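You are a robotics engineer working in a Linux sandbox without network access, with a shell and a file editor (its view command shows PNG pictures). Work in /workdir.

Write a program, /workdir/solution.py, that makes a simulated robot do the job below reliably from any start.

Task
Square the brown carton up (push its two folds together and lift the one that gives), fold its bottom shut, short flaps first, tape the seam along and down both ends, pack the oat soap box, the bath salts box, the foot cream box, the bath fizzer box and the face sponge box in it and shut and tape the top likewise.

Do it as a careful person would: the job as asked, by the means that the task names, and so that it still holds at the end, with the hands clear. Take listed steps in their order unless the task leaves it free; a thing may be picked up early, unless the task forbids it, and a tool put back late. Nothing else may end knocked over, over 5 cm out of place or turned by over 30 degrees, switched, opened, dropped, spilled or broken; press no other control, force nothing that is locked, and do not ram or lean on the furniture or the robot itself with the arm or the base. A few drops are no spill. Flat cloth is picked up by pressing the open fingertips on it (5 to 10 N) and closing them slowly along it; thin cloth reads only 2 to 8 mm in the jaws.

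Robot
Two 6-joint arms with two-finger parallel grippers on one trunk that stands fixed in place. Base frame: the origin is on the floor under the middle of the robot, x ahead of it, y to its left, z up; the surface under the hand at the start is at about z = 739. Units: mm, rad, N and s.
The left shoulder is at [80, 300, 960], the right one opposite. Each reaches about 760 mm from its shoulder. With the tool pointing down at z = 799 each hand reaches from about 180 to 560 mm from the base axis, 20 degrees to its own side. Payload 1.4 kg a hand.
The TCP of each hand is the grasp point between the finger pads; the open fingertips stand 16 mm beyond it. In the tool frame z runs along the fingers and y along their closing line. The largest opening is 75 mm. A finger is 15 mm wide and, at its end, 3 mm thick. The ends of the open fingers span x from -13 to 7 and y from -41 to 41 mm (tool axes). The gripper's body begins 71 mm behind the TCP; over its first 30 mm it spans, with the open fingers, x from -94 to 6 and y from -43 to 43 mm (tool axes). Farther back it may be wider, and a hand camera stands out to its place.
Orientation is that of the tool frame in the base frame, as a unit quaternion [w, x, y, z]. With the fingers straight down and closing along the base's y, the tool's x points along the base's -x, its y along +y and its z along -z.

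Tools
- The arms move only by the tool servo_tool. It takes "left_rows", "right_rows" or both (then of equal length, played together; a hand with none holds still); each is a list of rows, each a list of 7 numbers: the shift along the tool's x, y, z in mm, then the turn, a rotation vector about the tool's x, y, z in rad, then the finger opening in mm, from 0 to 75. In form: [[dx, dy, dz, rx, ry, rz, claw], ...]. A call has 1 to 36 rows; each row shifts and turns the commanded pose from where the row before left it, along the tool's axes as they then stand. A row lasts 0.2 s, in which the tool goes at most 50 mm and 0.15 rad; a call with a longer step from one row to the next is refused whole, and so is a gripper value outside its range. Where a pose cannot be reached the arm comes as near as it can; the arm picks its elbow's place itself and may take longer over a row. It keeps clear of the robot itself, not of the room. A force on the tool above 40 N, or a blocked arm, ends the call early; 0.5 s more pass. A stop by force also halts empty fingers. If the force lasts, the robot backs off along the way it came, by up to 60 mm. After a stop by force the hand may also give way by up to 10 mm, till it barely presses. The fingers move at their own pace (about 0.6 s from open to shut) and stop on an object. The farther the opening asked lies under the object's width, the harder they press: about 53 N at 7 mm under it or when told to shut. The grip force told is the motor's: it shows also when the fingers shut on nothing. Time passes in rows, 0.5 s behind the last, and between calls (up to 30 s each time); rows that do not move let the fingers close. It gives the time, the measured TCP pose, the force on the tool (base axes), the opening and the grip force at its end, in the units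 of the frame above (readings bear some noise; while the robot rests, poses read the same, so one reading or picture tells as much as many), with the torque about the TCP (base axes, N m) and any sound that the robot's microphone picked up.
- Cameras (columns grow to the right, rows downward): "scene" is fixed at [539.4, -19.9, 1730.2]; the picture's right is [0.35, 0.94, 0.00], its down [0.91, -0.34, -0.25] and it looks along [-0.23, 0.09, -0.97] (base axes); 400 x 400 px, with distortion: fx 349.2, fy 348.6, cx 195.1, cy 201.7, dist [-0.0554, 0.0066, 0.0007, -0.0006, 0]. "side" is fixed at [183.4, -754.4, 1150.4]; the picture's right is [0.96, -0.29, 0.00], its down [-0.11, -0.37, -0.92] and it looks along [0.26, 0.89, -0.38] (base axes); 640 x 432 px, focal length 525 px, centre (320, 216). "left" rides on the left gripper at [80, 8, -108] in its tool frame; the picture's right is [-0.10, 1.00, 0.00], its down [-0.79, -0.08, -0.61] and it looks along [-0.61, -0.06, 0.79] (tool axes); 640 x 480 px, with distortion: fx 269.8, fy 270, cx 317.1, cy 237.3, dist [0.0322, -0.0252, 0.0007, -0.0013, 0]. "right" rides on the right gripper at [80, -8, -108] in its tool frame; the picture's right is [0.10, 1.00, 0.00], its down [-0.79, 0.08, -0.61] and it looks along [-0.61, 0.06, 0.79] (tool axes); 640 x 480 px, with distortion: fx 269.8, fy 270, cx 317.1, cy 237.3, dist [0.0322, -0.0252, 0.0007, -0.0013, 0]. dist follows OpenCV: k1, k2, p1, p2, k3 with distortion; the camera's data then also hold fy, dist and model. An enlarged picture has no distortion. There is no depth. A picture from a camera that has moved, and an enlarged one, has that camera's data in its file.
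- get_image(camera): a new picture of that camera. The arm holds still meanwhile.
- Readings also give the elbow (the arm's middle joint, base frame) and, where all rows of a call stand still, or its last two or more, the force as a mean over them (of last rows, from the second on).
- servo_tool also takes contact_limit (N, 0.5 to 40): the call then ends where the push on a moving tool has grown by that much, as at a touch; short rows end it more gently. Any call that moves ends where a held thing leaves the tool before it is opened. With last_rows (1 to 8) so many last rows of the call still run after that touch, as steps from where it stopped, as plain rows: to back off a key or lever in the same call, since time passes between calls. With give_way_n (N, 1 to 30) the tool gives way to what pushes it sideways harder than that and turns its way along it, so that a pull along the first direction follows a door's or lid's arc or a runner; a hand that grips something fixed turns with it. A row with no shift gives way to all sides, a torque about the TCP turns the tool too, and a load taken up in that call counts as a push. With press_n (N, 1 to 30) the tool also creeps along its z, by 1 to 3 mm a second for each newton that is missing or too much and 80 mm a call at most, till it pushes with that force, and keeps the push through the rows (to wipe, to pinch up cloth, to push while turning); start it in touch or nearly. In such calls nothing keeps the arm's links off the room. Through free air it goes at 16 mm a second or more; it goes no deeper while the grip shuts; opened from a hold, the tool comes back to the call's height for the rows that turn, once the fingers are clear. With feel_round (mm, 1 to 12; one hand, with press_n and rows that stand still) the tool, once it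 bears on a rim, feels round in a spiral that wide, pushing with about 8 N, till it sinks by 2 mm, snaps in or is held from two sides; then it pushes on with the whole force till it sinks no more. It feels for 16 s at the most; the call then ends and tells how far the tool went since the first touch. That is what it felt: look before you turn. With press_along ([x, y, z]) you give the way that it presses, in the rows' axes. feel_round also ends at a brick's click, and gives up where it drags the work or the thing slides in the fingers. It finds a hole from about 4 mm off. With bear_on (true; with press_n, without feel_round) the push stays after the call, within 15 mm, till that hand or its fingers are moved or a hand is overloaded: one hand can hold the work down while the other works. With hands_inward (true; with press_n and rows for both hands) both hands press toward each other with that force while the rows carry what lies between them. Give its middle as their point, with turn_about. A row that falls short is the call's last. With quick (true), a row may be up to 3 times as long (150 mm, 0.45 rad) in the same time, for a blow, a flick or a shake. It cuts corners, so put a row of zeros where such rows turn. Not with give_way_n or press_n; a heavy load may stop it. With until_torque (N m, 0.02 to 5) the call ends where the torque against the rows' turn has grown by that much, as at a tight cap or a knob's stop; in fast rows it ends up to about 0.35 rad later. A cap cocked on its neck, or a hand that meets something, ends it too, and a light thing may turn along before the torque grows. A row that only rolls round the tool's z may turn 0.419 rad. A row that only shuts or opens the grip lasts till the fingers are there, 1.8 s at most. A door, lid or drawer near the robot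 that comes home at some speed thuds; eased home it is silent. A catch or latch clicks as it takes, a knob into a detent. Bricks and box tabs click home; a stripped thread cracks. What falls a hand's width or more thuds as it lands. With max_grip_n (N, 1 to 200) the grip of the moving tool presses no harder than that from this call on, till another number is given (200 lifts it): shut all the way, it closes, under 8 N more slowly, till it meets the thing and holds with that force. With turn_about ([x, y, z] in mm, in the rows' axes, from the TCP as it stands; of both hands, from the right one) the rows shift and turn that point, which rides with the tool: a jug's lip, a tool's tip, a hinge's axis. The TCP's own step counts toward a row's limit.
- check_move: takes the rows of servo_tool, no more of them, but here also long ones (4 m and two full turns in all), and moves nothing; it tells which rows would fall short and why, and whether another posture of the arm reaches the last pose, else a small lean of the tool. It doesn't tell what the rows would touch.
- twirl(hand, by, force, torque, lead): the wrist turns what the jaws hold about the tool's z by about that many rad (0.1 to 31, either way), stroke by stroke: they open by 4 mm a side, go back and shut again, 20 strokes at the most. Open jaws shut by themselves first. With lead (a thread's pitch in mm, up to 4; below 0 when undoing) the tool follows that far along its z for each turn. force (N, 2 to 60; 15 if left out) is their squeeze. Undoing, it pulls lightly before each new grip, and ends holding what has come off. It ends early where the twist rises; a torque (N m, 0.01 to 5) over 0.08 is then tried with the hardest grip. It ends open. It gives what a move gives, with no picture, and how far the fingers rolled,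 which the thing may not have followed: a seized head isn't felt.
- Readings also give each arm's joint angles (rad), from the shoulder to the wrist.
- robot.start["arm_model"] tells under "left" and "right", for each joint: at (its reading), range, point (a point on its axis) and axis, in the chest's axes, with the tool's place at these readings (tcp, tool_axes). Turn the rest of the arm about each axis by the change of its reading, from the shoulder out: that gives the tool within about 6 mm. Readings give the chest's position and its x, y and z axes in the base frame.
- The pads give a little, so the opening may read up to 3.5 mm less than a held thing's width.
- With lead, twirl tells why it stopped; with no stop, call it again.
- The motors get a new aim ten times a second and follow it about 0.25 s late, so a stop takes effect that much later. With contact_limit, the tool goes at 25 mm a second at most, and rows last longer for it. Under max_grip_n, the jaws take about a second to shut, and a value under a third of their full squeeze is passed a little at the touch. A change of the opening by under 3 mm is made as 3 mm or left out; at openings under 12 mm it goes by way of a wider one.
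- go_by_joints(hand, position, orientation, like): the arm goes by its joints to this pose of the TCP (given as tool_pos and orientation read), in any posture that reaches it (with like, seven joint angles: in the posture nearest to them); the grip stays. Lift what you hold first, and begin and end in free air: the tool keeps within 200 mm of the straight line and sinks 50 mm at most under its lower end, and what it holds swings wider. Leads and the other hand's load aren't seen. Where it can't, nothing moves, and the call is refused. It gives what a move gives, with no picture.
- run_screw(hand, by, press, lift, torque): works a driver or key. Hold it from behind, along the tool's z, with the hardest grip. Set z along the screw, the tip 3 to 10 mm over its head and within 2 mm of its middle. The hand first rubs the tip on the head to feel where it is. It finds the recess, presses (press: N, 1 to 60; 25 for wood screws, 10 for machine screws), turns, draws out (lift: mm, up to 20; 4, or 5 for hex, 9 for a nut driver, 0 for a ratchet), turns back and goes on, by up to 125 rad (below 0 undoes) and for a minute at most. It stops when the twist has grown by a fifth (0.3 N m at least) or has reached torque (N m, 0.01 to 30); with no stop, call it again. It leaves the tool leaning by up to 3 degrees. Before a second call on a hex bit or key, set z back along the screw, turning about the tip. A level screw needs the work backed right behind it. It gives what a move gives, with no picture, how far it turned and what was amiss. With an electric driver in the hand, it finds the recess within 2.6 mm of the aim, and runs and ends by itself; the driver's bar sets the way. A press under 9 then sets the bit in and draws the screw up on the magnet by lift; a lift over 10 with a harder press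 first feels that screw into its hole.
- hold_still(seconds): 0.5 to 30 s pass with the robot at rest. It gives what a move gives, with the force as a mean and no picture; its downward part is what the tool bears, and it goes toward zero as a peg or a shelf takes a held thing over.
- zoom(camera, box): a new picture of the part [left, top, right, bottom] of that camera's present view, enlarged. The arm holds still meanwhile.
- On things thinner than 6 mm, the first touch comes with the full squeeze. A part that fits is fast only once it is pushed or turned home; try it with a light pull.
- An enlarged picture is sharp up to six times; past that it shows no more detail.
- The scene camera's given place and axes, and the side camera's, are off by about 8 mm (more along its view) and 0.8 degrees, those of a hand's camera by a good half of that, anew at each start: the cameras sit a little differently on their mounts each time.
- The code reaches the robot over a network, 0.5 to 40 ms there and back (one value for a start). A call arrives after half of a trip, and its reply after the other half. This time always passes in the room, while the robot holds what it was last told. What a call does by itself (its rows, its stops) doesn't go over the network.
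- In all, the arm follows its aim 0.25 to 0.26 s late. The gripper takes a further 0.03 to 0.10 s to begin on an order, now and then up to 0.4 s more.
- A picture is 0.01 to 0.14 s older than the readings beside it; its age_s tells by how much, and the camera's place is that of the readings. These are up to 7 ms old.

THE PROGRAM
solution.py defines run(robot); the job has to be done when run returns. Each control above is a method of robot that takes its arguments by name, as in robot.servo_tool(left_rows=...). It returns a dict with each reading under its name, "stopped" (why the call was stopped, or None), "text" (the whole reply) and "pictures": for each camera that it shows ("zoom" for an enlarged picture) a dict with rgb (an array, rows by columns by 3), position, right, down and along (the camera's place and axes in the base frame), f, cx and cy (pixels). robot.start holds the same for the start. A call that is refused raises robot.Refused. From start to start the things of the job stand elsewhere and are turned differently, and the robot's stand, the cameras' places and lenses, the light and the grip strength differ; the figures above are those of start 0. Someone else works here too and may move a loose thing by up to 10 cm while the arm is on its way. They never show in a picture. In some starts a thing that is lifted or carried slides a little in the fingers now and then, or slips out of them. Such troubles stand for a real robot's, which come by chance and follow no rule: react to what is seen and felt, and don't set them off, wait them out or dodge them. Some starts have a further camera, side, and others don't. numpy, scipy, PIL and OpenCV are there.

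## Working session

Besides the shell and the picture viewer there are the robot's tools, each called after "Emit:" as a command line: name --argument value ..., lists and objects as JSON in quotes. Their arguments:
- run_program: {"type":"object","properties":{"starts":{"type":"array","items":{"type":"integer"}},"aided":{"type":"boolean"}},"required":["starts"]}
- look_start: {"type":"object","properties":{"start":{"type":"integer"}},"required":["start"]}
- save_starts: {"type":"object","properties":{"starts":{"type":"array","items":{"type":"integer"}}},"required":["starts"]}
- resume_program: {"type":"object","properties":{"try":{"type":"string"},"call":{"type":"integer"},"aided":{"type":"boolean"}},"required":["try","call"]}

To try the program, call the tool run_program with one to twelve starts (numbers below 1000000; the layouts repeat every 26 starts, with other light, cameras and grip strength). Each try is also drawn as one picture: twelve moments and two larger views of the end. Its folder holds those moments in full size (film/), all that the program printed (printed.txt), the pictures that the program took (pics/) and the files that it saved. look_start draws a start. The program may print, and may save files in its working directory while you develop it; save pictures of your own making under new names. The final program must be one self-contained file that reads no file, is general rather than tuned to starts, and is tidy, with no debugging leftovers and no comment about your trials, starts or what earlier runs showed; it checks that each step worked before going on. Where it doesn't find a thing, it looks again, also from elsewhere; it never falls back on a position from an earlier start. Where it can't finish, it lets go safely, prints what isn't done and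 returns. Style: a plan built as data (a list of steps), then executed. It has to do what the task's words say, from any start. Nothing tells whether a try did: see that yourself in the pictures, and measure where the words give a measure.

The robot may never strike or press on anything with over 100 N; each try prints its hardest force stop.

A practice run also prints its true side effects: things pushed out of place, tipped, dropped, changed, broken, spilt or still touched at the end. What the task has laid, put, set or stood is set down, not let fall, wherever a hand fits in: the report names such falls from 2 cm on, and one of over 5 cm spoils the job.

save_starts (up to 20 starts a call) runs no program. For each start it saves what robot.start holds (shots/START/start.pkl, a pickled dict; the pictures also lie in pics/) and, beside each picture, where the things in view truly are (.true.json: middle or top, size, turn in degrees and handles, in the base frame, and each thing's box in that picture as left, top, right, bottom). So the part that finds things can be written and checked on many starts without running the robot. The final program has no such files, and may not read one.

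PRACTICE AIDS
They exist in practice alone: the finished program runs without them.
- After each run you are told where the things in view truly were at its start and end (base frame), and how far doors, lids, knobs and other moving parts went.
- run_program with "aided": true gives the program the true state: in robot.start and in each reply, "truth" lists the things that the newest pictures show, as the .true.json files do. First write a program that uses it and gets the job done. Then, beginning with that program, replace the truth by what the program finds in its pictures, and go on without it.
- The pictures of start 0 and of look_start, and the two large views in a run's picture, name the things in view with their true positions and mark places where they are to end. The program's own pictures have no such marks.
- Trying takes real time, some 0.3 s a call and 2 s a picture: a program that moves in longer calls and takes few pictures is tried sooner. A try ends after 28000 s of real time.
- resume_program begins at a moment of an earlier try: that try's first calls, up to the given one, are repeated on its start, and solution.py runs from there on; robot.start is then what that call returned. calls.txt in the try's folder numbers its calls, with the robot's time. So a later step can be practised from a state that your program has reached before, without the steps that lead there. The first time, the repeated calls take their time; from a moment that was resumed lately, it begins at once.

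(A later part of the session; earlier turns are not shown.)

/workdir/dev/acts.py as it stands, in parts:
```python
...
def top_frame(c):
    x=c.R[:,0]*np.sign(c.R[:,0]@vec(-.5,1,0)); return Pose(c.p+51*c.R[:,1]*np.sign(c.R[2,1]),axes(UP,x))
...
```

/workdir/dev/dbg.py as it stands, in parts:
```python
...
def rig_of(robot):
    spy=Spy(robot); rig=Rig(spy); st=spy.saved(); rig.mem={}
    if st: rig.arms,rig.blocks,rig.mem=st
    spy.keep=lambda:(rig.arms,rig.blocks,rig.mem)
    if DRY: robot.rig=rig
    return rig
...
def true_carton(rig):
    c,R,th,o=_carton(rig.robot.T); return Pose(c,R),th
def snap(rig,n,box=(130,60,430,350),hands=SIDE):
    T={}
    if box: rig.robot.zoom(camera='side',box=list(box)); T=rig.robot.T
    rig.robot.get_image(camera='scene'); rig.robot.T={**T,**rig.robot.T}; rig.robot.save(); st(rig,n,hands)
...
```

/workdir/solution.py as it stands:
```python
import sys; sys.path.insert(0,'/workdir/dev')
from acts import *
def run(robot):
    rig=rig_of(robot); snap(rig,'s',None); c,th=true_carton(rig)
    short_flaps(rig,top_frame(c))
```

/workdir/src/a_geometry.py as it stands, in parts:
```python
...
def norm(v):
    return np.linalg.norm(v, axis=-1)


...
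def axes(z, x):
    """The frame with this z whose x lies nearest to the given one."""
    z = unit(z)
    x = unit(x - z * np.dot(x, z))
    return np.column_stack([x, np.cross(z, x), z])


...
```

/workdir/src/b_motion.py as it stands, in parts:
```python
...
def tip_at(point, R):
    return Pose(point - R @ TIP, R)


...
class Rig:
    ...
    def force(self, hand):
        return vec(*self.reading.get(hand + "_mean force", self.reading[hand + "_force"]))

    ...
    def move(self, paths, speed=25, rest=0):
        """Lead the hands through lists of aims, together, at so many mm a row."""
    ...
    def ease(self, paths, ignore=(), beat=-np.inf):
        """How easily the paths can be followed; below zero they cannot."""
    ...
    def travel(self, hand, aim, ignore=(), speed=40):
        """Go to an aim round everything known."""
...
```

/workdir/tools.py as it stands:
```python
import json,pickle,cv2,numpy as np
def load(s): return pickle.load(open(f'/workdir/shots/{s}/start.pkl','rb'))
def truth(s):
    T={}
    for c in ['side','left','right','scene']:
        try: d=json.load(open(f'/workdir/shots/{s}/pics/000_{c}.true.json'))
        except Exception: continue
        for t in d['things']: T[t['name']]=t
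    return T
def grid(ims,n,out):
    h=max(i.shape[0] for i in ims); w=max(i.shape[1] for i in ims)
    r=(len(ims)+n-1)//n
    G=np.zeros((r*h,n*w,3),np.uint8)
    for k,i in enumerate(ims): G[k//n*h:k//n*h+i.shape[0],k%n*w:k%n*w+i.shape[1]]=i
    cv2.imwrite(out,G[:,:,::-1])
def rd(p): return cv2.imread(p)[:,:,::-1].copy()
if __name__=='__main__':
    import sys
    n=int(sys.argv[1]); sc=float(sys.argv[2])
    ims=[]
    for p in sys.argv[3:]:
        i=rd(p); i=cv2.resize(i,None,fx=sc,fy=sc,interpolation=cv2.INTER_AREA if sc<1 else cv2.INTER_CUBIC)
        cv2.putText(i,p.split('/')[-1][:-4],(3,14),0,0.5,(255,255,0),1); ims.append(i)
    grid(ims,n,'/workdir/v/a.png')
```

```bash
cd /workdir && cat src/a_geometry.py src/b_motion.py
```

```text
import itertools
from collections import namedtuple

import cv2
import numpy as np
from scipy import ndimage, optimize
from scipy.spatial.transform import Rotation

# ---------------------------------------------------------------- geometry

EX, EY, UP = np.eye(3)
ZERO = np.zeros(3)
SIDE = {"left": 1, "right": -1}
OTHER = {"left": "right", "right": "left"}


class Failed(Exception):
    """A step did not reach its goal."""


def vec(*parts):
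    return np.array(parts, float)


def norm(v):
    return np.linalg.norm(v, axis=-1)


def unit(v):
    v = np.asarray(v, float)
    return v / norm(v)[..., None]


def cos(degrees):
    return np.cos(np.radians(degrees))


def sin(degrees):
    return np.sin(np.radians(degrees))


def heading(v):
    return np.degrees(np.arctan2(v[1], v[0]))


def wrap(degrees, period=360):
    return (degrees + period / 2) % period - period / 2


def turn(axis, degrees):
    return Rotation.from_rotvec(unit(axis) * np.radians(degrees)).as_matrix()


def turn_vector(R):
    return Rotation.from_matrix(R).as_rotvec()


def axes(z, x):
    """The frame with this z whose x lies nearest to the given one."""
    z = unit(z)
    x = unit(x - z * np.dot(x, z))
    return np.column_stack([x, np.cross(z, x), z])


class Pose:
    def __init__(self, p=ZERO, R=np.eye(3)):
        self.p, self.R = np.array(p, float), R

    def __matmul__(self, other):
        if isinstance(other, Pose):
            return Pose(self.p + self.R @ other.p, self.R @ other.R)
        return self.p + np.asarray(other, float) @ self.R.T

    def __add__(self, shift):
        return Pose(self.p + shift, self.R)

    def inverse(self):
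        return Pose(-self.R.T @ self.p, self.R.T)

    def toward(self, other, share):
        step = Rotation.from_rotvec(turn_vector(self.R.T @ other.R) * share)
        return Pose(self.p + (other.p - self.p) * share, self.R @ step.as_matrix())

    def back(self, distance):
        return self + -distance * self.R[:, 2]


Block = namedtuple("Block", "pose half")


def block_gap(balls, block):
    """Least distance from balls (..., n, 4) to a block."""
    d = np.abs((balls[..., :3] - block.pose.p) @ block.pose.R) - block.half
    return (norm(np.maximum(d, 0)) + np.minimum(d.max(-1), 0) - balls[..., 3]).min(-1)


def ball_gap(a, b):
    p, q = a[..., :3], b[..., :3]
    square = (p * p).sum(-1)[..., None] + (q * q).sum(-1)[..., None, :]
    square = square - 2 * p @ np.swapaxes(q, -1, -2)
    return (np.sqrt(np.abs(square)) - a[..., None, 3] - b[..., None, :, 3]).min((-1, -2))


# ---------------------------------------------------------------- arm model

SHOULDER = vec(60, 300, 960)
UPPER_ARM, FOREARM, WRIST_LINK, ELBOW_BEND = 264, 252.2, 74, 0.24
WRIST_TO_TCP = vec(44, 0, 166.3)
TIP = vec(0, 0, 16)
JOINT_LOW = vec(-2.58, -1.535, 0.035, -1.535, 0.035, -2.059)
JOINT_HIGH = vec(3.02, 2.059, 3.054, 1.535, 3.106, 2.059)
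JOINT_STIFFNESS = vec(80, 80, 80, 10, 10, 10) * 1000
ROBOT_BLOCKS = [Block(Pose((60, 0, 862)), vec(120, 415, 31)),
                Block(Pose((0, 0, 1300)), vec(45, 45, 420))]


def forward(hand, q):
    """Tool places, tool axes and link points for joint angles (..., 6)."""
    q = np.asarray(q, float)[..., None]
    s = -SIDE[hand]
    ahead = np.cos(q[..., 0, :]) * EX + s * np.sin(q[..., 0, :]) * EY
    across = np.cos(q[..., 0, :]) * EY - s * np.sin(q[..., 0, :]) * EX

    def along(angle):
        return ahead * np.cos(angle) + UP * np.sin(angle)

    a1 = np.pi / 2 - q[..., 1, :]
    a2 = a1 - q[..., 2, :] + ELBOW_BEND
    a3 = a2 - q[..., 3, :] - ELBOW_BEND
    shoulder = SHOULDER * (1, -s, 1) + 20 * ahead
    elbow = shoulder + UPPER_ARM * along(a1)
    pitch = elbow + FOREARM * along(a2)
    link, out = along(a3), along(a3 + np.pi / 2)
    wrist = pitch + WRIST_LINK * link
    yaw, roll = q[..., 4, :] - np.pi / 2, q[..., 5, :]
    z = link * np.cos(yaw) - s * across * np.sin(yaw)
    side = across * np.cos(yaw) + s * link * np.sin(yaw)
    x = -out * np.cos(roll) + s * side * np.sin(roll)
    y = side * np.cos(roll) + s * out * np.sin(roll)
    R = np.stack([x, y, z], -1)
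    return wrist + R @ WRIST_TO_TCP, R, (shoulder, elbow, pitch, wrist, along(a2 + np.pi / 2), out)


def tool_pose(hand, q):
    return Pose(*forward(hand, q)[:2])


def joints(hand, pose):
    """Joint angles for a tool pose, and how far (rad) they are from any limit."""
    s = -SIDE[hand]
    v = pose @ -WRIST_TO_TCP - SHOULDER * (1, -s, 1)
    swing = np.arctan2(v[1], v[0])
    ahead = vec(np.cos(swing), np.sin(swing), 0)
    x, y, z = pose.R.T
    a3 = np.arctan2(z[2], z @ ahead)
    a3 -= 2 * np.pi * (a3 > 2)
    out = UP * np.cos(a3) - ahead * np.sin(a3)
    yaw = np.arcsin(np.clip(s * (z[0] * ahead[1] - z[1] * ahead[0]), -1, 1))
    far, high = v @ ahead - 20 - WRIST_LINK * np.cos(a3), v[2] - WRIST_LINK * np.sin(a3)
    span = np.hypot(far, high)
    bend = (span ** 2 - UPPER_ARM ** 2 - FOREARM ** 2) / (2 * UPPER_ARM * FOREARM)
    bend = np.arccos(np.clip(bend, -1, 1))
    a1 = np.arctan2(high, far) + np.arctan2(FOREARM * np.sin(bend),
                                            UPPER_ARM + FOREARM * np.cos(bend))
    q = vec(s * swing, np.pi / 2 - a1, bend + ELBOW_BEND, a1 - bend - a3 - ELBOW_BEND,
            np.pi / 2 + yaw, np.arctan2(s * (y @ out), -(x @ out)))
    return q, min((q - JOINT_LOW).min(), (JOINT_HIGH - q).min(), (512 - span) / 150)


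def joint_torque(hand, q, point, force):
    """Joint torques (N mm) that put out a force at a point given in the tool frame."""
    p, R, _ = forward(hand, q + 1e-5 * np.eye(7, 6, -1))
    places = p + R @ point
    return (places[1:] - places[0]) @ force / 1e-5


def hand_balls(hand, grip):
    """Balls (x, y, z, radius) that fill the gripper and its camera, in the tool frame."""
    balls = [(-44, 0, z, 31) for z in (-100, -125, -150, -175)] + [(-85, 0, -105, 14)]
    balls += [(x, y, -84, 14) for x in (-82, -57, -32, -6) for y in (-30, 0, 30)]
    balls += [(x, SIDE[hand] * x / 10, 0.12 * x - 122, 7) for x in (0, 15, 30, 45, 60)]
    balls += [(86, 8 * SIDE[hand], -116, 16)]
    finger = [(0, 14, 2), (0, 6, 3), (-3, -4, 4), (-2, -15, 5), (-14, -15, 5), (-2, -30, 7),
              (-18, -30, 7), (-30, -32, 6), (-3, -46, 9), (-25, -46, 9), (-48, -48, 8),
              (-5, -62, 11), (-30, -62, 11), (-55, -62, 10), (-80, -63, 9)]
    balls += [(x, s * (grip / 2 + r), z, r) for s in (-1, 1) for x, z, r in finger]
    return np.array(balls, float)


def arm_balls(hand, q, carried):
    """Balls of the whole arm at joint angles (n, 6), with those that the tool carries."""
    p, R, (shoulder, elbow, pitch, wrist, over, out) = forward(hand, q)
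    links = [(shoulder + (elbow - shoulder) * t, 40) for t in np.linspace(0.3, 1, 5)]
    links += [(elbow + (pitch - elbow) * t + 55 * (1 - t) * over, 36) for t in np.linspace(0, 1, 8)]
    links += [(wrist + 45 * out, 30), (wrist + 68 * out, 31),
              (pitch + (wrist - pitch) / 3 + 25 * out, 28)]
    centres = np.concatenate([p[:, None] + carried[:, :3] @ np.swapaxes(R, 1, 2),
                              np.stack([c for c, _ in links], 1)], 1)
    radii = np.concatenate([carried[:, 3], [r for _, r in links]])
    return np.dstack([centres, np.broadcast_to(radii, centres.shape[:2])])
from a_geometry import *

# ---------------------------------------------------------------- motion

Aim = namedtuple("Aim", "pose grip force", defaults=(None, ZERO))
Aim.__doc__ = "A tool pose with the finger opening and the force to put on the work there."
Load = namedtuple("Load", "balls weight centre contact")
NO_LOAD = Load(np.zeros((0, 4)), 0, ZERO, TIP)


def tip_at(point, R):
    return Pose(point - R @ TIP, R)


class Arm:
    def __init__(self, hand, pose, grip):
        self.hand = hand
        self.aim = Aim(pose, grip)
        self.command = pose
        self.load = NO_LOAD

    def yielding(self, aim):
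        """The command under which the soft joints come to rest at the aim."""
        q = joints(self.hand, aim.pose)[0]
        torque = joint_torque(self.hand, q, self.load.contact, aim.force)
        torque += joint_torque(self.hand, q, self.load.centre, UP * self.load.weight)
        return tool_pose(self.hand, np.clip(q + torque / JOINT_STIFFNESS, JOINT_LOW, JOINT_HIGH))

    def balls(self, q, grip=None):
        grip = self.aim.grip if grip is None else grip
        carried = np.vstack([hand_balls(self.hand, grip), self.load.balls])
        return arm_balls(self.hand, np.atleast_2d(q), carried)

    def joints(self):
        return joints(self.hand, self.aim.pose)[0]


class Rig:
    """The robot, its last readings and the blocks that its arms keep clear of."""

    def __init__(self, robot):
        self.robot = robot
        self.reading = robot.start
        self.arms = {h: Arm(h, self.pose(h), min(75, self.width(h))) for h in SIDE}
        self.blocks = {}
        self.random = np.random.default_rng(0)

    def pose(self, hand):
        w, x, y, z = self.reading[hand + "_orientation"]
        return Pose(self.reading[hand + "_tool_pos"], Rotation.from_quat([x, y, z, w]).as_matrix())

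    def width(self, hand):
        return self.reading[hand + "_width"]

    def force(self, hand):
        return vec(*self.reading.get(hand + "_mean force", self.reading[hand + "_force"]))

    def wait(self, seconds):
        self.reading = self.robot.hold_still(seconds=seconds)

    def move(self, paths, speed=25, rest=0):
        """Lead the hands through lists of aims, together, at so many mm a row."""
        paths = {h: [p] if isinstance(p, Aim) else p for h, p in paths.items()}
        tracks = {h: [self.arms[h].aim] for h in paths}
        for i in range(max(map(len, paths.values()))):
            legs, count = {}, 1
            for h, path in paths.items():
                a, b = tracks[h][-1], path[min(i, len(path) - 1)]
                legs[h] = a, b
                contact = self.arms[h].load.contact
                count = max(count, norm(b.pose.p - a.pose.p) / speed, norm(b.force - a.force) / 4,
                            norm(b.pose @ contact - a.pose @ contact) / speed,
                            norm(turn_vector(a.pose.R.T @ b.pose.R)) / min(0.13, speed / 150))
            count = int(np.ceil(count - 1e-6))
            for h, (a, b) in legs.items():
                pivot = Pose(self.arms[h].load.contact)
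                tracks[h] += [Aim((a.pose @ pivot).toward(b.pose @ pivot, t) @ pivot.inverse(),
                                  a.grip if b.grip is None else b.grip,
                                  a.force + (b.force - a.force) * t)
                              for t in np.arange(1, count + 1) / count]
        steps = [{h: track[k] for h, track in tracks.items()}
                 for k in range(1, len(tracks[next(iter(tracks))]))]
        self.play(steps + steps[-1:] * rest)

    def play(self, steps):
        rows = {h: [] for h in steps[0]}
        for step in steps:
            commands = {h: self.arms[h].yielding(aim) for h, aim in step.items()}
            jumps = [self.arms[h].command.inverse() @ c for h, c in commands.items()]
            count = 1 + int(max(max(norm(j.p) / 49, norm(turn_vector(j.R)) / 0.147) for j in jumps))
            for h, aim in step.items():
                arm = self.arms[h]
                first = arm.command
                for t in np.arange(1, count + 1) / count:
                    command = first.toward(commands[h], t)
                    row = arm.command.inverse() @ command
                    rows[h].append([float(v) for v in (*row.p, *turn_vector(row.R), aim.grip)])
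                    arm.command, arm.aim = command, aim
        for k in range(0, len(next(iter(rows.values()))), 36):
            self.reading = self.robot.servo_tool(**{h + "_rows": r[k:k + 36] for h, r in rows.items()})
            if self.reading["stopped"]:
                for h, arm in self.arms.items():
                    arm.command = self.pose(h)
                    arm.aim = Aim(arm.command, 0 if arm.load.weight else min(75, self.width(h)))
                raise Failed("a move was stopped: %s" % self.reading["stopped"])

    def shift(self, hand, by, **options):
        aim = self.arms[hand].aim
        self.move({hand: Aim(aim.pose + by, aim.grip)}, **options)

    def grip(self, hand, opening):
        self.move({hand: self.arms[hand].aim._replace(grip=opening)})

    def gaps(self, hand, q, grip=None, ignore=()):
        """Clearance (mm) of the arm at each of the joint angles."""
        balls = self.arms[hand].balls(q, grip)
        blocks = ROBOT_BLOCKS + [b for name, b in self.blocks.items() if name not in ignore]
        gaps = [block_gap(balls, block) for block in blocks]
        if "other arm" not in ignore:
            other = self.arms[OTHER[hand]]
            gaps.append(ball_gap(balls, other.balls(other.joints())) - 10)
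        return np.min(gaps, 0)

    def ease(self, paths, ignore=(), beat=-np.inf):
        """How easily the paths can be followed; below zero they cannot."""
        score, angles = 1, {}
        for h, path in paths.items():
            angles[h] = []
            for aim in path:
                q, margin = joints(h, aim.pose)
                score = min(score, margin - 0.05)
                if score <= beat:
                    return score
                angles[h].append(q)
        grips = {h: max(a.grip or 0 for a in path) for h, path in paths.items()}
        if len(paths) == 2:
            ignore = (*ignore, "other arm")
            left, right = (self.arms[h].balls(angles[h], grips[h]) for h in SIDE)
            score = min(score, (ball_gap(left, right).min() - 10) / 60)
        for h in paths:
            score = min(score, self.gaps(h, angles[h], grips[h], ignore).min() / 60)
        return score

    def choose(self, make, options, ignore=()):
        """The easiest of the paths that make(*option) gives: (ease, option, paths)."""
        best = (-np.inf, None, None)
        for option in options:
            paths = make(*option)
            score = self.ease(paths, ignore, best[0])
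            if score > best[0]:
                best = (score, option, paths)
        return best

    def route(self, hand, goal, grip, ignore):
        """Joint angles that lead from the arm's aim to the goal through free air."""
        first = self.arms[hand].joints()
        ends = np.array([first, goal])
        weight = vec(450, 450, 400, 250, 200, 130) + 150 * bool(self.arms[hand].load.weight > 3)
        end_gaps = self.gaps(hand, ends, grip, ignore)

        def free(a, b, room):
            q = np.linspace(a, b, int(norm((b - a) * weight) / 20) + 2)
            away = norm((q[:, None] - ends) * weight)
            needed = np.minimum(room, (end_gaps - 3 + 0.1 * away).min(1))
            return all((self.gaps(hand, q[k::3], grip, ignore) >= needed[k::3]).all()
                       for k in (1, 0, 2)[:len(q)])

        def length(way):
            return norm(np.diff(way, axis=0) * weight).sum()

        low, high = JOINT_LOW + vec(.2, .8, .5, .1, .25, .1), JOINT_HIGH - vec(.2, .2, .1, .1, .25, .1)
        for room, spread in ((35, 0.5), (25, 0.8), (15, 1.2), (8, 1.2)):
            ways = [ends]
            for _ in range(300):
                size = spread * self.random.uniform(0.2, 1)
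                common = self.random.normal(0, size, 6)
                shares = [(0.5,), (0.1, 0.9), (0, 1), (0.1,), (0.9,)][self.random.integers(5)]
                vias = [first + (goal - first) * t + common + self.random.normal(0, size / 3, 6)
                        for t in shares]
                ways.append(np.array([first, *np.clip(vias, low, high), goal]))
            for way in sorted(ways, key=length):
                if all(free(a, b, room) for a, b in zip(way, way[1:])):
                    return way
        raise Failed("no free way for the %s arm" % hand)

    def travel(self, hand, aim, ignore=(), speed=40):
        """Go to an aim round everything known."""
        grip = self.arms[hand].aim.grip if aim.grip is None else aim.grip
        way = self.route(hand, joints(hand, aim.pose)[0], grip, ignore)
        path = []
        for a, b in zip(way, way[1:]):
            line = np.linspace(a, b, 9)
            p, R, _ = forward(hand, line)
            rows = max(norm(np.diff(p + R @ self.arms[hand].load.contact, axis=0)).max() / speed,
                       norm(np.diff(p, axis=0)).max() / speed,
                       norm(turn_vector(np.swapaxes(R[:-1], 1, 2) @ R[1:])).max() / 0.125,
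                       np.abs(b - a).max() / 8 / 0.2) * 8.4
            path += [Aim(tool_pose(hand, q), grip) for q in np.linspace(a, b, int(rows) + 2)[1:]]
            path.append(path[-1])
        self.move({hand: path}, speed)
```

Emit:
resume_program --try "033_start4" --call 61 --aided true

```text
start 4: the program ran to its end; ended at 78 s after 12 calls; force stops 0; side effects: parcel back bottom is still touched; parcel front bottom is still touched; parcel left bottom is still touched; parcel right bottom is still touched; picture: runs/034_start4/film.png
truly, at the start (base frame, mm): brown carton middle [420.0, -104.0, 738.0], turned -93.0 degrees; oat soap box middle [530.0, 124.0, 759.0], turned 3.0 degrees; brown carton inside top [375.0, -101.0, 815.0], turned -93.0 degrees; bath salts box middle [524.0, 213.0, 762.0], turned 8.0 degrees; foot cream box middle [625.0, 177.0, 759.0], turned -83.0 degrees; bath fizzer box middle [709.0, 139.0, 763.0], turned -89.0 degrees; face sponge box middle [699.0, 228.0, 758.0], turned -80.0 degrees; brown carton left bottom flap middle [337.0, -64.0, 745.0], turned to 0.0 degrees (shut 90.0, open 0.0); brown carton front bottom flap middle [331.0, -99.0, 738.0], turned to 0.0 degrees (shut 90.0, open 0.0); brown carton left wall middle [422.0, -69.0, 745.0], turned to 2.0 degrees (shut 90.0, open 0.0); brown carton back bottom flap middle [322.0, -248.0, 747.0], turned to 0.0 degrees (shut 90.0, open 0.0); brown carton back wall middle [411.0, -254.0, 747.0], turned to 178.0 degrees (shut 90.0, open 0.0); brown carton right bottom flap middle [324.0, -283.0, 741.0], turned to -0.0 degrees (shut 90.0, open 0.0); brown carton left top flap middle [507.0, -74.0, 745.0], turned to 0.0 degrees (shut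 90.0, open 0.0); brown carton front top flap middle [508.0, -109.0, 738.0], turned to 0.0 degrees (shut 90.0, open 0.0); brown carton right wall middle [409.0, -289.0, 741.0], turned to 2.0 degrees (shut 90.0, open 0.0)
truly, at the end (base frame, mm): brown carton middle [305.0, -92.0, 867.0], turned -18.0 degrees; oat soap box middle [530.0, 124.0, 759.0], turned 3.0 degrees; brown carton inside top [330.0, -18.0, 909.0], turned -18.0 degrees; bath salts box middle [524.0, 213.0, 762.0], turned 8.0 degrees; foot cream box middle [625.0, 177.0, 759.0], turned -83.0 degrees; bath fizzer box middle [709.0, 139.0, 763.0], turned -89.0 degrees; face sponge box middle [699.0, 228.0, 758.0], turned -80.0 degrees; brown carton front bottom flap middle [306.0, -90.0, 956.0], turned to -1.4 degrees (shut 90.0, open 0.0); brown carton back bottom flap middle [443.0, -19.0, 952.0], turned to -2.7 degrees (shut 90.0, open 0.0); brown carton right bottom flap middle [479.0, -90.0, 950.0], turned to 2.1 degrees (shut 90.0, open 0.0); brown carton left bottom flap middle [269.0, -19.0, 950.0], turned to 1.5 degrees (shut 90.0, open 0.0); brown carton back wall middle [442.0, -24.0, 863.0], turned to 136.1 degrees (shut 90.0, open 0.0); brown carton right wall middle [479.0, -95.0, 866.0], turned to 43.9 degrees (shut 90.0, open 0.0); brown carton left wall middle [268.0, -22.0, 865.0], turned to 43.9 degrees (shut 90.0, open 0.0); brown carton front top flap middle [304.0, -96.0, 778.0], turned to -0.5 degrees (shut 90.0, open 0.0); brown carton back top flap middle [441.0, -28.0, 774.0], turned to -0.0 degrees (shut 90.0, open 0.0)
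truly, parts that move: brown carton left bottom flap turns from 90 (shut) to 0 (open) degrees: 0 at the start, 0 to 7.4 on the way, 1.5 at the end; brown carton front bottom flap turns from 90 (shut) to 0 (open) degrees: 0 at the start, -3.2 to 0 on the way, -1.4 at the end; brown carton left wall turns from 90 (shut) to 0 (open) degrees: 2 at the start, 2 to 85.2 on the way, 43.9 at the end; brown carton back bottom flap turns from 90 (shut) to 0 (open) degrees: 0 at the start, -14.3 to 0 on the way, -2.7 at the end; brown carton back wall turns from 90 (shut) to 0 (open) degrees: 178 at the start, 94.8 to 178 on the way, 136.1 at the end; brown carton right bottom flap turns from 90 (shut) to 0 (open) degrees: -0 at the start, -0 to 9 on the way, 2.1 at the end; brown carton left top flap turns from 90 (shut) to 0 (open) degrees: 0 at the start, 0 to 0 on the way, 0 at the end; brown carton front top flap turns from 90 (shut) to 0 (open) degrees: 0 at the start, -0.5 to 1 on the way, -0.5 at the end
s L e[ 1 -1  0] F[ 1 -1 -1] w0 R e[-4  1  7] F[-4 -1 -1] w40 c[378 -55 863] u-90 w-89 th82 kb-2
0.27899232506710275 (45, 0, 30, 0, 0)
3 L e[-1  7 -2] F[-2  4  0] w70 R e[ 1 -7 -1] F[ 2 -3  0] w70 c[378 -54 863] u-70 w-89 th69 kb-2 lb7 rb9
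4 L e[-6  5 -4] F[-1  2  0] w70 R e[ 4 -5  6] F[ 1 -1  2] w70 c[339 -53 863] u-43 w-89 th43 kb-3 fb-3 lb3 rb4
back L e[-2 -1 -4] F[ 0  0 -1] w70 R e[-4  0 -4] F[ 0  0 -1] w70 c[374 -58 865] u-18 w-87 th43 kb-3 fb-1 lb2 rb2
```

```bash
cd /workdir && ./last.sh 4 0.6 zoom; cat last.sh
```

```text
/workdir/runs/034_start4
#!/bin/bash
# usage: last.sh ncols scale [pattern]
D=$(ls -d /workdir/runs/* | sort -V | tail -1); echo $D
python3 /workdir/tools.py $1 $2 $(ls $D/pics/*.png | grep -v '/000_' | grep -E "${3:-.}")
```

View /workdir/v/a.png

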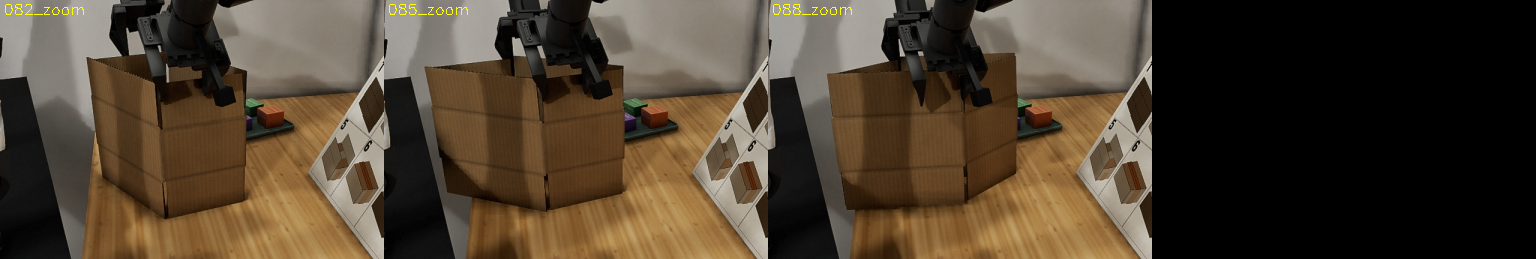

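```bash
cd /workdir && sed -n 40,64p runs/033_start4/calls.txt | cut -c1-150; cat runs/033_start4/printed.txt | head -12; cat dev/dry2.py; grep -n "def carton" -A22 dev/lib.py
```

```text
40 42.7 s servo_tool
41 42.7 s zoom
42 42.7 s get_image
43 42.7 s get_image
44 44.9 s servo_tool
45 52.8 s servo_tool
46 53.8 s servo_tool
47 53.8 s zoom
48 53.8 s get_image
49 56.1 s servo_tool
50 56.1 s zoom
51 56.1 s get_image
52 59.1 s servo_tool
53 59.1 s zoom
54 59.1 s get_image
55 62.0 s servo_tool
56 62.0 s zoom
57 62.0 s get_image
58 63.4 s servo_tool
59 64.3 s servo_tool
60 64.3 s zoom
61 64.3 s get_image
62 69.4 s servo_tool
63 72.8 s servo_tool
64 75.0 s servo_tool
s L e[0 0 0] F[ 0 -1 -1] w0 R e[0 0 0] F[-2  1  0] w0 c[435 -94 815] u-99 w0 th85 
0.014934150444576064 ('right', 40, 1)
pre L e[ 1 -1 -1] F[ 0 -1  0] w0 R e[ 0 -1  1] F[0 0 0] w70 c[435 -94 815] u-99 w0 th85 
grip L e[ 1 -1 -1] F[0 0 0] w0 R e[1 0 9] F[ 0 -1  0] w3 c[434 -93 819] u-99 w-4 th84 kb-14
half L e[ 1 -1 -1] F[0 0 0] w0 R e[-1  0  3] F[-1 -1 -1] w2 c[309 -59 887] u-95 w-62 th83 kb-3
up L e[ 1 -1 -1] F[0 0 0] w0 R e[-4  1  7] F[-4 -2 -1] w2 c[379 -54 865] u-89 w-89 th82 kb-2
free L e[ 1 -1 -1] F[1 0 0] w0 R e[-4  1  7] F[-4 -1 -2] w40 c[378 -55 863] u-90 w-89 th82 kb-2
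0.4562060530711379 (35, 15, 37, 0, 0)
3 L e[ 0  5 -1] F[0 2 0] w0 R e[-4 -5 -1] F[-1 -2 -1] w0 c[401 -55 863] u-71 w-89 th63 kb-2 fb-1 lb8 rb5
4 L e[ 0  7 10] F[-2  6  4] w0 R e[  8 -11   9] F[ 0 -6  5] w0 c[407 -68 863] u-68 w-89 th37 kb-2 fb-5 lb9 rb4
6 L e[-3  6  3] F[-1  3  4] w0 R e[ 2 -8  4] F[ 0 -2  3] w0 c[376 -57 863] u-48 w-90 th17 kb-3 fb-3 lb4 rb4
8 L e[-1  9 -2] F[0 0 2] w0 R e[ -1 -10  -2] F[ 0 -1  1] w0 c[381 -54 863] u-38 w-89 th20 kb-2 lb2 rb2
import sys,os; os.environ['DRY']='1'; sys.path[:0]=['/workdir/dev','/workdir','/workdir/src']
from dbg import *
import tools,runpy,traceback
class Refused(Exception): pass
class Dry:
    Refused=Refused
    def __init__(s,n):
        s.S=tools.load(n%26); s.T=list(tools.truth(n%26).values()); s.start=dict(s.S,truth=s.T); s.t=0; s.saved=None; s.rig=None
        if len(sys.argv)>2:
            d='/workdir/runs/%03d_start%d/'%(int(sys.argv[2]),int(sys.argv[1])); t=[float(l.split()[1]) for l in open(d+'calls.txt') if l.split()[0]==sys.argv[3]][0]
            if os.path.exists(d+'state2.pkl'):
                D=pickle.load(open(d+'state2.pkl','rb')); k=max(k for k in D if k[0]<=t+.06); s.saved=pickle.loads(D[k][0]); s.T=list(D[k][1].values())
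                s.start=dict(s.S,truth=s.T)
            else:
                D=pickle.load(open(d+'state.pkl','rb')); k=max(k for k in D if k[0]<=t+.06); cmd,g,T=D[k]; s.T=T or s.T
                s.saved=({h:Arm(h,Pose(*cmd[h]),g[h]) for h in SIDE},{},{}); s.start=dict(s.S,truth=s.T)
    def rep(s,**k):
        r=dict(s.S,text='clock:',truth=s.T,pictures={},clock=s.t,stopped=None); r.update(k)
        for h,a in s.rig.arms.items():
            q=Rotation.from_matrix(a.aim.pose.R).as_quat(); r[h+'_tool_pos']=list(a.aim.pose.p); r[h+'_orientation']=[q[3],*q[:3]]; r[h+'_width']=max(a.aim.grip,22 if a.load.weight>3 else 3); r[h+'_force']=list(-a.aim.force)
        return r
    def servo_tool(s,**k):
        s.t+=.2*max(len(v) for v in k.values())+.5
        for h,a in s.rig.arms.items():
            m=joints(h,a.aim.pose)[1]; m2=joints(h,a.command)[1]; g=s.rig.gaps(h,a.joints(),ignore=('carton',))[0]
            if h+'_rows' in k and (min(m,m2)<.01 or g<3): print('  !',h,[f.lineno for f in traceback.extract_stack() if 'solution' in f.filename or '/src/' in f.filename and 'motion' not in f.filename],'margin %.2f %.2f gap %d'%(m,m2,g))
        return s.rep()
    def hold_still(s,seconds): return s.rep()
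    def get_image(s,camera): return s.rep(pictures={camera:s.S['pictures'][camera]})
    def zoom(s,camera,box): return s.rep(pictures={'zoom':s.S['pictures'][camera]})
os.makedirs('/tmp/dry',exist_ok=True); os.chdir('/tmp/dry'); t=time.time(); R=Dry(int(sys.argv[1]))
runpy.run_path('/workdir/solution.py')['run'](R); print('dry ok: cpu %.1f robot %.0f s'%(time.time()-t,R.t))
100:def carton(T):
101-    """true pose: origin = middle of the tube, columns u,w,n (n = front->back), theta"""
102-    th=90
103-    for k in ('left wall','right wall'):
104-        if k in T: th=T[k]['now']
105-    if 'back wall' in T: th=180-T['back wall']['now']
106-    t=np.radians(th); e=vec(np.cos(t),0,np.sin(t)); m=vec(-e[2],0,e[0]); A=vec(-110,0,2); B=vec(110,0,2); X=vec(1,0,0); Y=vec(0,1,0)
107-    W={'front':(vec(0,0,0),X,51),'back':(150*e+[0,0,4],-X,51),'left':(A+75*e+2*m,-e,47),'right':(B+75*e-2*m,e,47)}
108-    P=[];Q=[];V=[];U=[]
109-    for n,(c,ax,h) in W.items():
110-        k='brown carton' if n=='front' else n+' wall'
111-        if k in T:
112-            P.append(c);Q.append(T[k]['centre'])
113-            if 'axis' in T[k]: V.append(-Y);U.append(T[k]['axis'])
114-        for end,sg in (('bottom',-1),('top',1)):
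115-            k=f'{n} {end} flap'
116-            if k in T: P.append(c+Y*h*sg);Q.append(T[k]['pivot']);V.append(-sg*ax);U.append(T[k]['axis'])
117-    P=np.array(P);Q=np.array(Q); R=Rot.align_vectors(np.r_[Q-Q.mean(0),np.array(U)*100],np.r_[P-P.mean(0),np.array(V)*100])[0].as_matrix()
118-    o=Q.mean(0)-R@P.mean(0)
119-    return o+R@(75*e+[0,0,2]),R,th,o
120-def ortho(c,z,x0,x1,y0,y1,res=2):
121-    X,Y=np.meshgrid(np.arange(x1,x0,-res),np.arange(y1,y0,-res),indexing='ij'); uv=proj(c,np.stack([X,Y,X*0+z],-1)).astype(np.float32)
122-    return cv2.remap(c['rgb'],uv[...,0],uv[...,1],cv2.INTER_LINEAR)
```

```bash
cd /workdir && cat > solution.py <<'E'
import sys; sys.path.insert(0,'/workdir/dev')
from acts import *
def run(robot):
    rig=rig_of(robot); snap(rig,'s',None); c,th=true_carton(rig); top=top_frame(c); r=60
    R=top.R@axes(vec(-.6,0,-1),EX)
    def aim(a,F): return Aim(tip_at(top@((112-r*sin(a)+5*cos(a)),0,-4+r*cos(a)+3*sin(a)),R),0,top.R@vec(-cos(a),0,-sin(a))*F)
    print(rig.ease({'left':[aim(a,0) for a in (-20,45,90,130)]},['carton']))
    rig.travel('left',aim(-20,0))
    for a,F in ((0,0),(10,1),(20,2),(30,3),(45,3),(60,3),(75,3),(90,3),(105,3),(120,3),(135,3),(90,0),(60,0),(30,0),(0,0)):
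        rig.move({'left':aim(a,F)},10,rest=3); snap(rig,a,(130,60,430,350) if a in (30,90,135) else None)
        if norm(rig.force('left'))>15: break
E
python3 dev/dry2.py 4 33 57
```

```text
0.26556768017486027
dry ok: cpu 0.1 robot 28 s
```

Emit:
resume_program --try "033_start4" --call 57 --aided true

```text
start 4: the program ran to its end; ended at 91 s after 37 calls; force stops 0; side effects: parcel back bottom is still touched; picture: runs/035_start4/film.png
truly, at the start (base frame, mm): brown carton middle [420.0, -104.0, 738.0], turned -93.0 degrees; oat soap box middle [530.0, 124.0, 759.0], turned 3.0 degrees; brown carton inside top [375.0, -101.0, 815.0], turned -93.0 degrees; bath salts box middle [524.0, 213.0, 762.0], turned 8.0 degrees; foot cream box middle [625.0, 177.0, 759.0], turned -83.0 degrees; bath fizzer box middle [709.0, 139.0, 763.0], turned -89.0 degrees; face sponge box middle [699.0, 228.0, 758.0], turned -80.0 degrees; brown carton left bottom flap middle [337.0, -64.0, 745.0], turned to 0.0 degrees (shut 90.0, open 0.0); brown carton front bottom flap middle [331.0, -99.0, 738.0], turned to 0.0 degrees (shut 90.0, open 0.0); brown carton left wall middle [422.0, -69.0, 745.0], turned to 2.0 degrees (shut 90.0, open 0.0); brown carton back bottom flap middle [322.0, -248.0, 747.0], turned to 0.0 degrees (shut 90.0, open 0.0); brown carton back wall middle [411.0, -254.0, 747.0], turned to 178.0 degrees (shut 90.0, open 0.0); brown carton right bottom flap middle [324.0, -283.0, 741.0], turned to -0.0 degrees (shut 90.0, open 0.0); brown carton left top flap middle [507.0, -74.0, 745.0], turned to 0.0 degrees (shut 90.0, open 0.0); brown carton front top flap middle [508.0, -109.0, 738.0], turned to 0.0 degrees (shut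 90.0, open 0.0); brown carton right wall middle [409.0, -289.0, 741.0], turned to 2.0 degrees (shut 90.0, open 0.0)
truly, at the end (base frame, mm): brown carton middle [308.0, -61.0, 863.0], turned -91.0 degrees; oat soap box middle [530.0, 124.0, 759.0], turned 3.0 degrees; brown carton inside top [384.0, -62.0, 908.0], turned -91.0 degrees; bath salts box middle [524.0, 213.0, 762.0], turned 8.0 degrees; foot cream box middle [625.0, 177.0, 759.0], turned -83.0 degrees; bath fizzer box middle [709.0, 139.0, 763.0], turned -89.0 degrees; face sponge box middle [699.0, 228.0, 758.0], turned -80.0 degrees; brown carton back bottom flap middle [463.0, -70.0, 952.0], turned to -2.1 degrees (shut 90.0, open 0.0); brown carton left bottom flap middle [386.0, 45.0, 948.0], turned to 1.5 degrees (shut 90.0, open 0.0); brown carton back wall middle [461.0, -70.0, 863.0], turned to 92.6 degrees (shut 90.0, open 0.0); brown carton left wall middle [386.0, 46.0, 863.0], turned to 87.4 degrees (shut 90.0, open 0.0); brown carton right bottom flap middle [383.0, -177.0, 948.0], turned to -0.0 degrees (shut 90.0, open 0.0); brown carton front bottom flap middle [308.0, -61.0, 952.0], turned to 0.0 degrees (shut 90.0, open 0.0); brown carton right wall middle [383.0, -177.0, 863.0], turned to 87.4 degrees (shut 90.0, open 0.0); brown carton left top flap middle [385.0, 46.0, 778.0], turned to 0.0 degrees (shut 90.0, open 0.0); brown carton back top flap middle [460.0, -70.0, 774.0], turned to 1.8 degrees (shut 90.0, open 0.0)
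truly, parts that move: brown carton left bottom flap turns from 90 (shut) to 0 (open) degrees: 0 at the start, 0 to 10.8 on the way, 1.5 at the end; brown carton front bottom flap turns from 90 (shut) to 0 (open) degrees: 0 at the start, 0 to 0 on the way, 0 at the end; brown carton left wall turns from 90 (shut) to 0 (open) degrees: 2 at the start, 2 to 126.4 on the way, 87.4 at the end; brown carton back bottom flap turns from 90 (shut) to 0 (open) degrees: 0 at the start, -14.3 to 0 on the way, -2.1 at the end; brown carton back wall turns from 90 (shut) to 0 (open) degrees: 178 at the start, 53.6 to 178 on the way, 92.6 at the end; brown carton right bottom flap turns from 90 (shut) to 0 (open) degrees: -0 at the start, -0 to -0 on the way, -0 at the end; brown carton left top flap turns from 90 (shut) to 0 (open) degrees: 0 at the start, 0 to 0 on the way, 0 at the end; brown carton front top flap turns from 90 (shut) to 0 (open) degrees: 0 at the start, 0 to 0 on the way, 0 at the end
s L e[ 1 -1  0] F[ 1 -1 -1] w0 R e[-4  1  7] F[-4 -1  0] w2 c[379 -54 865] u-89 w-89 th82 kb-2
0.26556768017486027
0 L e[1 0 3] F[-1  1 -1] w0 R e[-4  1  7] F[-2  0 -1] w2 c[380 -54 864] u-89 w-89 th82 kb-2
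10 L e[ 0 -1  3] F[-1  1  0] w0 R e[-4  1  7] F[-1 -1  0] w2 c[379 -59 864] u-90 w-89 th86 kb-2 lb2
20 L e[ 1 -3  5] F[0 2 1] w0 R e[-4  1  7] F[-2 -1  0] w2 c[380 -68 864] u-89 w-89 th93 kb-2 lb5
30 L e[ 0 -4  3] F[-1  2  0] w0 R e[-3  1  7] F[-2 -1 -1] w2 c[380 -76 864] u-89 w-89 th99 kb-2 lb8
45 L e[ 0 -1  4] F[0 2 3] w0 R e[-3  1  7] F[-1 -1 -1] w2 c[383 -84 864] u-89 w-89 th105 kb-2 lb10
60 L e[-1  1  2] F[0 2 2] w0 R e[-3  1  7] F[-1 -1 -1] w2 c[387 -96 864] u-89 w-89 th114 kb-2 lb11
75 L e[-3  7  5] F[0 3 4] w0 R e[-3 -1  7] F[-1 -2 -1] w2 c[ 389 -100  864] u-89 w-89 th116 kb-3 lb11
90 L e[-2  8 10] F[-1  3  7] w0 R e[-1 -3  6] F[-1 -2 -1] w2 c[ 393 -107  863] u-90 w-89 th120 kb-3 lb10 kt1
105 L e[-2  7 11] F[-2  4  9] w0 R e[-1 -4  6] F[ 0 -2 -1] w2 c[ 397 -114  863] u-90 w-89 th126 kb-3 lb8 kt1
120 L e[ 1  1 24] F[-2  4 12] w0 R e[ 0 -4  6] F[ 0 -2  0] w2 c[ 398 -114  863] u-90 w-89 th126 kb-3 lb8 kt2
135 L e[ 5 -8 35] F[-3  3 13] w0 R e[ 0 -4  6] F[ 1 -2  1] w3 c[ 398 -114  863] u-90 w-89 th126 kb-3 lb8 kt2
90 L e[-4  7  1] F[-2  3  0] w0 R e[ 0 -4  6] F[-1 -2  0] w2 c[ 397 -112  863] u-90 w-89 th124 kb-2 lb7 kt2
60 L e[-4  4 -4] F[-1  1 -1] w0 R e[ 0 -4  6] F[-1 -2  1] w2 c[ 392 -102  863] u-90 w-89 th115 kb-2 lb4 kt2
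30 L e[-1  3 -5] F[ 0  0 -1] w0 R e[ 0 -4  6] F[-1 -1  1] w2 c[385 -80 863] u-90 w-89 th98 kb-2 lb2 kt2
0 L e[ 1 -1 -1] F[1 0 0] w0 R e[ 0 -4  6] F[-1 -1  1] w2 c[384 -66 863] u-90 w-89 th87 kb-2 lb2 kt2
```

```bash
cd /workdir
cat > solution.py <<'E'
import sys; sys.path.insert(0,'/workdir/dev')
from acts import *
def run(robot):
    rig=rig_of(robot); snap(rig,'s',None); c,th=true_carton(rig); top=top_frame(c); r=64
    def aim(a,F):
        t=np.clip((a-45)/45,0,1); y=-55*(1-t); R=top.R@axes(vec(-.6,-.35*(1-t),-1),EX)
        return Aim(tip_at(top@((105-r*sin(a)+5*cos(a)),y,-4+r*cos(a)+3*sin(a)),R),0,top.R@vec(-cos(a),0,-sin(a))*F)
    print(rig.ease({'left':[aim(a,0) for a in (-20,45,90,130)]},['carton']))
    rig.travel('left',aim(-20,0))
    for a,F in ((0,0),(10,1),(20,3),(30,4),(45,5),(60,5),(75,5),(90,5),(105,5),(120,5),(135,5),(90,0),(60,0),(30,0),(0,0)):
        rig.move({'left':aim(a,F)},10,rest=3); snap(rig,a,(130,60,430,350) if a in (30,90,135) else None)
        if norm(rig.force('left'))>22: break
E
python3 dev/dry2.py 4 33 57
```

```text
0.08543480141147151
  ! left [11] margin 0.66 0.68 gap 2
  ! left [11] margin 0.69 0.71 gap 1
  ! left [11] margin 0.66 0.66 gap 2
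dry ok: cpu 0.1 robot 29 s
```

Emit:
resume_program --try "033_start4" --call 57 --aided true

```text
start 4: the program ran to its end; ended at 89 s after 37 calls; force stops 0; side effects: parcel back bottom is still touched; picture: runs/036_start4/film.png
truly, at the start (base frame, mm): brown carton middle [420.0, -104.0, 738.0], turned -93.0 degrees; oat soap box middle [530.0, 124.0, 759.0], turned 3.0 degrees; brown carton inside top [375.0, -101.0, 815.0], turned -93.0 degrees; bath salts box middle [524.0, 213.0, 762.0], turned 8.0 degrees; foot cream box middle [625.0, 177.0, 759.0], turned -83.0 degrees; bath fizzer box middle [709.0, 139.0, 763.0], turned -89.0 degrees; face sponge box middle [699.0, 228.0, 758.0], turned -80.0 degrees; brown carton left bottom flap middle [337.0, -64.0, 745.0], turned to 0.0 degrees (shut 90.0, open 0.0); brown carton front bottom flap middle [331.0, -99.0, 738.0], turned to 0.0 degrees (shut 90.0, open 0.0); brown carton left wall middle [422.0, -69.0, 745.0], turned to 2.0 degrees (shut 90.0, open 0.0); brown carton back bottom flap middle [322.0, -248.0, 747.0], turned to 0.0 degrees (shut 90.0, open 0.0); brown carton back wall middle [411.0, -254.0, 747.0], turned to 178.0 degrees (shut 90.0, open 0.0); brown carton right bottom flap middle [324.0, -283.0, 741.0], turned to -0.0 degrees (shut 90.0, open 0.0); brown carton left top flap middle [507.0, -74.0, 745.0], turned to 0.0 degrees (shut 90.0, open 0.0); brown carton front top flap middle [508.0, -109.0, 738.0], turned to 0.0 degrees (shut 90.0, open 0.0); brown carton right wall middle [409.0, -289.0, 741.0], turned to 2.0 degrees (shut 90.0, open 0.0)
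truly, at the end (base frame, mm): brown carton middle [313.0, -77.0, 863.0], turned -91.0 degrees; oat soap box middle [530.0, 124.0, 759.0], turned 3.0 degrees; brown carton inside top [390.0, -79.0, 908.0], turned -91.0 degrees; bath salts box middle [524.0, 213.0, 762.0], turned 8.0 degrees; foot cream box middle [625.0, 177.0, 759.0], turned -83.0 degrees; bath fizzer box middle [709.0, 139.0, 763.0], turned -89.0 degrees; face sponge box middle [699.0, 228.0, 758.0], turned -80.0 degrees; brown carton back bottom flap middle [467.0, -70.0, 952.0], turned to -1.0 degrees (shut 90.0, open 0.0); brown carton left bottom flap middle [392.0, 37.0, 948.0], turned to 0.9 degrees (shut 90.0, open 0.0); brown carton back wall middle [467.0, -70.0, 863.0], turned to 86.3 degrees (shut 90.0, open 0.0); brown carton right bottom flap middle [388.0, -186.0, 948.0], turned to -0.0 degrees (shut 90.0, open 0.0); brown carton front bottom flap middle [313.0, -77.0, 952.0], turned to 0.0 degrees (shut 90.0, open 0.0); brown carton left wall middle [392.0, 38.0, 863.0], turned to 93.7 degrees (shut 90.0, open 0.0); brown carton right wall middle [388.0, -186.0, 863.0], turned to 93.7 degrees (shut 90.0, open 0.0); brown carton back top flap middle [466.0, -71.0, 774.0], turned to 1.2 degrees (shut 90.0, open 0.0); brown carton left top flap middle [392.0, 38.0, 778.0], turned to 0.0 degrees (shut 90.0, open 0.0)
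truly, parts that move: brown carton left bottom flap turns from 90 (shut) to 0 (open) degrees: 0 at the start, 0 to 11.5 on the way, 0.9 at the end; brown carton front bottom flap turns from 90 (shut) to 0 (open) degrees: 0 at the start, 0 to 0 on the way, 0 at the end; brown carton left wall turns from 90 (shut) to 0 (open) degrees: 2 at the start, 2 to 126.1 on the way, 93.7 at the end; brown carton back bottom flap turns from 90 (shut) to 0 (open) degrees: 0 at the start, -3.1 to 0 on the way, -1 at the end; brown carton back wall turns from 90 (shut) to 0 (open) degrees: 178 at the start, 53.9 to 178 on the way, 86.3 at the end; brown carton right bottom flap turns from 90 (shut) to 0 (open) degrees: -0 at the start, -0 to -0 on the way, -0 at the end; brown carton left top flap turns from 90 (shut) to 0 (open) degrees: 0 at the start, 0 to 0 on the way, 0 at the end; brown carton front top flap turns from 90 (shut) to 0 (open) degrees: 0 at the start, 0 to 0 on the way, 0 at the end
s L e[ 1 -1  0] F[ 1 -1 -1] w0 R e[-4  1  7] F[-4 -1  0] w2 c[379 -54 865] u-89 w-89 th82 kb-2
0.08543480141147151
0 L e[1 1 3] F[-1  1 -1] w0 R e[-4  1  7] F[-2  0 -1] w2 c[380 -54 864] u-89 w-89 th82 kb-2
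10 L e[-1  1  3] F[-1  2  0] w0 R e[-4  1  7] F[-1 -1 -1] w2 c[380 -55 864] u-89 w-89 th83 kb-2 lb6
20 L e[-1  1 -1] F[0 3 0] w0 R e[-3  0  7] F[-1 -1  0] w2 c[380 -67 864] u-90 w-89 th91 kb-2 lb10
30 L e[-8  3 -6] F[-2  4  0] w0 R e[-2 -2  7] F[-1 -3  0] w2 c[384 -86 865] u-90 w-89 th104 kb-2 lb11
45 L e[-14   7 -11] F[-2  5  2] w0 R e[-1 -3  6] F[-1 -3  0] w2 c[ 391 -102  864] u-90 w-89 th116 kb-3 lb11 kt2
60 L e[ 0 14 -1] F[0 5 4] w0 R e[ 0 -5  7] F[-1 -3  1] w2 c[ 391 -104  864] u-91 w-89 th116 kb-3 lb11 kt2
75 L e[ 1 19  0] F[-2  6  6] w0 R e[ 0 -8  6] F[-1 -4  0] w2 c[ 391 -105  863] u-91 w-89 th116 kb-3 lb11 kt2
  >> left hand out of reach, approached as far as the arm can: row 2 (row 2: the arm would meet the other arm; short by 3.0 mm and 0.017 rad)
90 L e[13 22 12] F[-2  8  6] w0 R e[ 0 -8  6] F[-1 -4  0] w2 c[ 391 -106  863] u-90 w-89 th116 kb-3 lb11 kt2
  >> left hand out of reach, approached as far as the arm can: row 1 (row 1: the arm would meet the other arm; short by 10.0 mm and 0.017 rad)
105 L e[13 21 28] F[-1  5  7] w0 R e[ 0 -8  6] F[-1 -3  1] w2 c[ 391 -106  863] u-90 w-89 th116 kb-3 lb11 kt2
  >> left hand out of reach, approached as far as the arm can: row 1 (row 1: the arm would meet the other arm; short by 6.0 mm and 0.0 rad)
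120 L e[13 15 44] F[ 0  4 10] w0 R e[ 0 -8  6] F[ 0 -3  0] w2 c[ 391 -106  863] u-90 w-89 th116 kb-3 lb11 kt2
135 L e[15  4 56] F[-2  4 11] w0 R e[ 0 -8  6] F[ 0 -3  1] w2 c[ 391 -106  863] u-90 w-89 th116 kb-3 lb12 kt2
90 L e[ 3 -5 38] F[-1  3  0] w0 R e[ 0 -8  6] F[-1 -3  0] w2 c[ 397 -116  863] u-90 w-89 th125 kb-3 lb8 kt1
60 L e[-6 -7 34] F[-1  1  0] w0 R e[ 6 -8  6] F[ 0 -2 -1] w2 c[ 406 -117  863] u-91 w-89 th126 kb-1 lb5 kt1
30 L e[  1 -16  40] F[ 0 -1  0] w0 R e[ 4 -4  6] F[-1 -1  0] w2 c[390 -74 863] u-91 w-89 th93 kt1
0 L e[  5 -17  41] F[ 1 -1  1] w0 R e[ 4 -4  6] F[-1 -1 -1] w2 c[390 -74 863] u-90 w-89 th93 kt1
```

```bash
cd /workdir && ./last.sh 3 0.8 zoom
```

```text
/workdir/runs/036_start4
```

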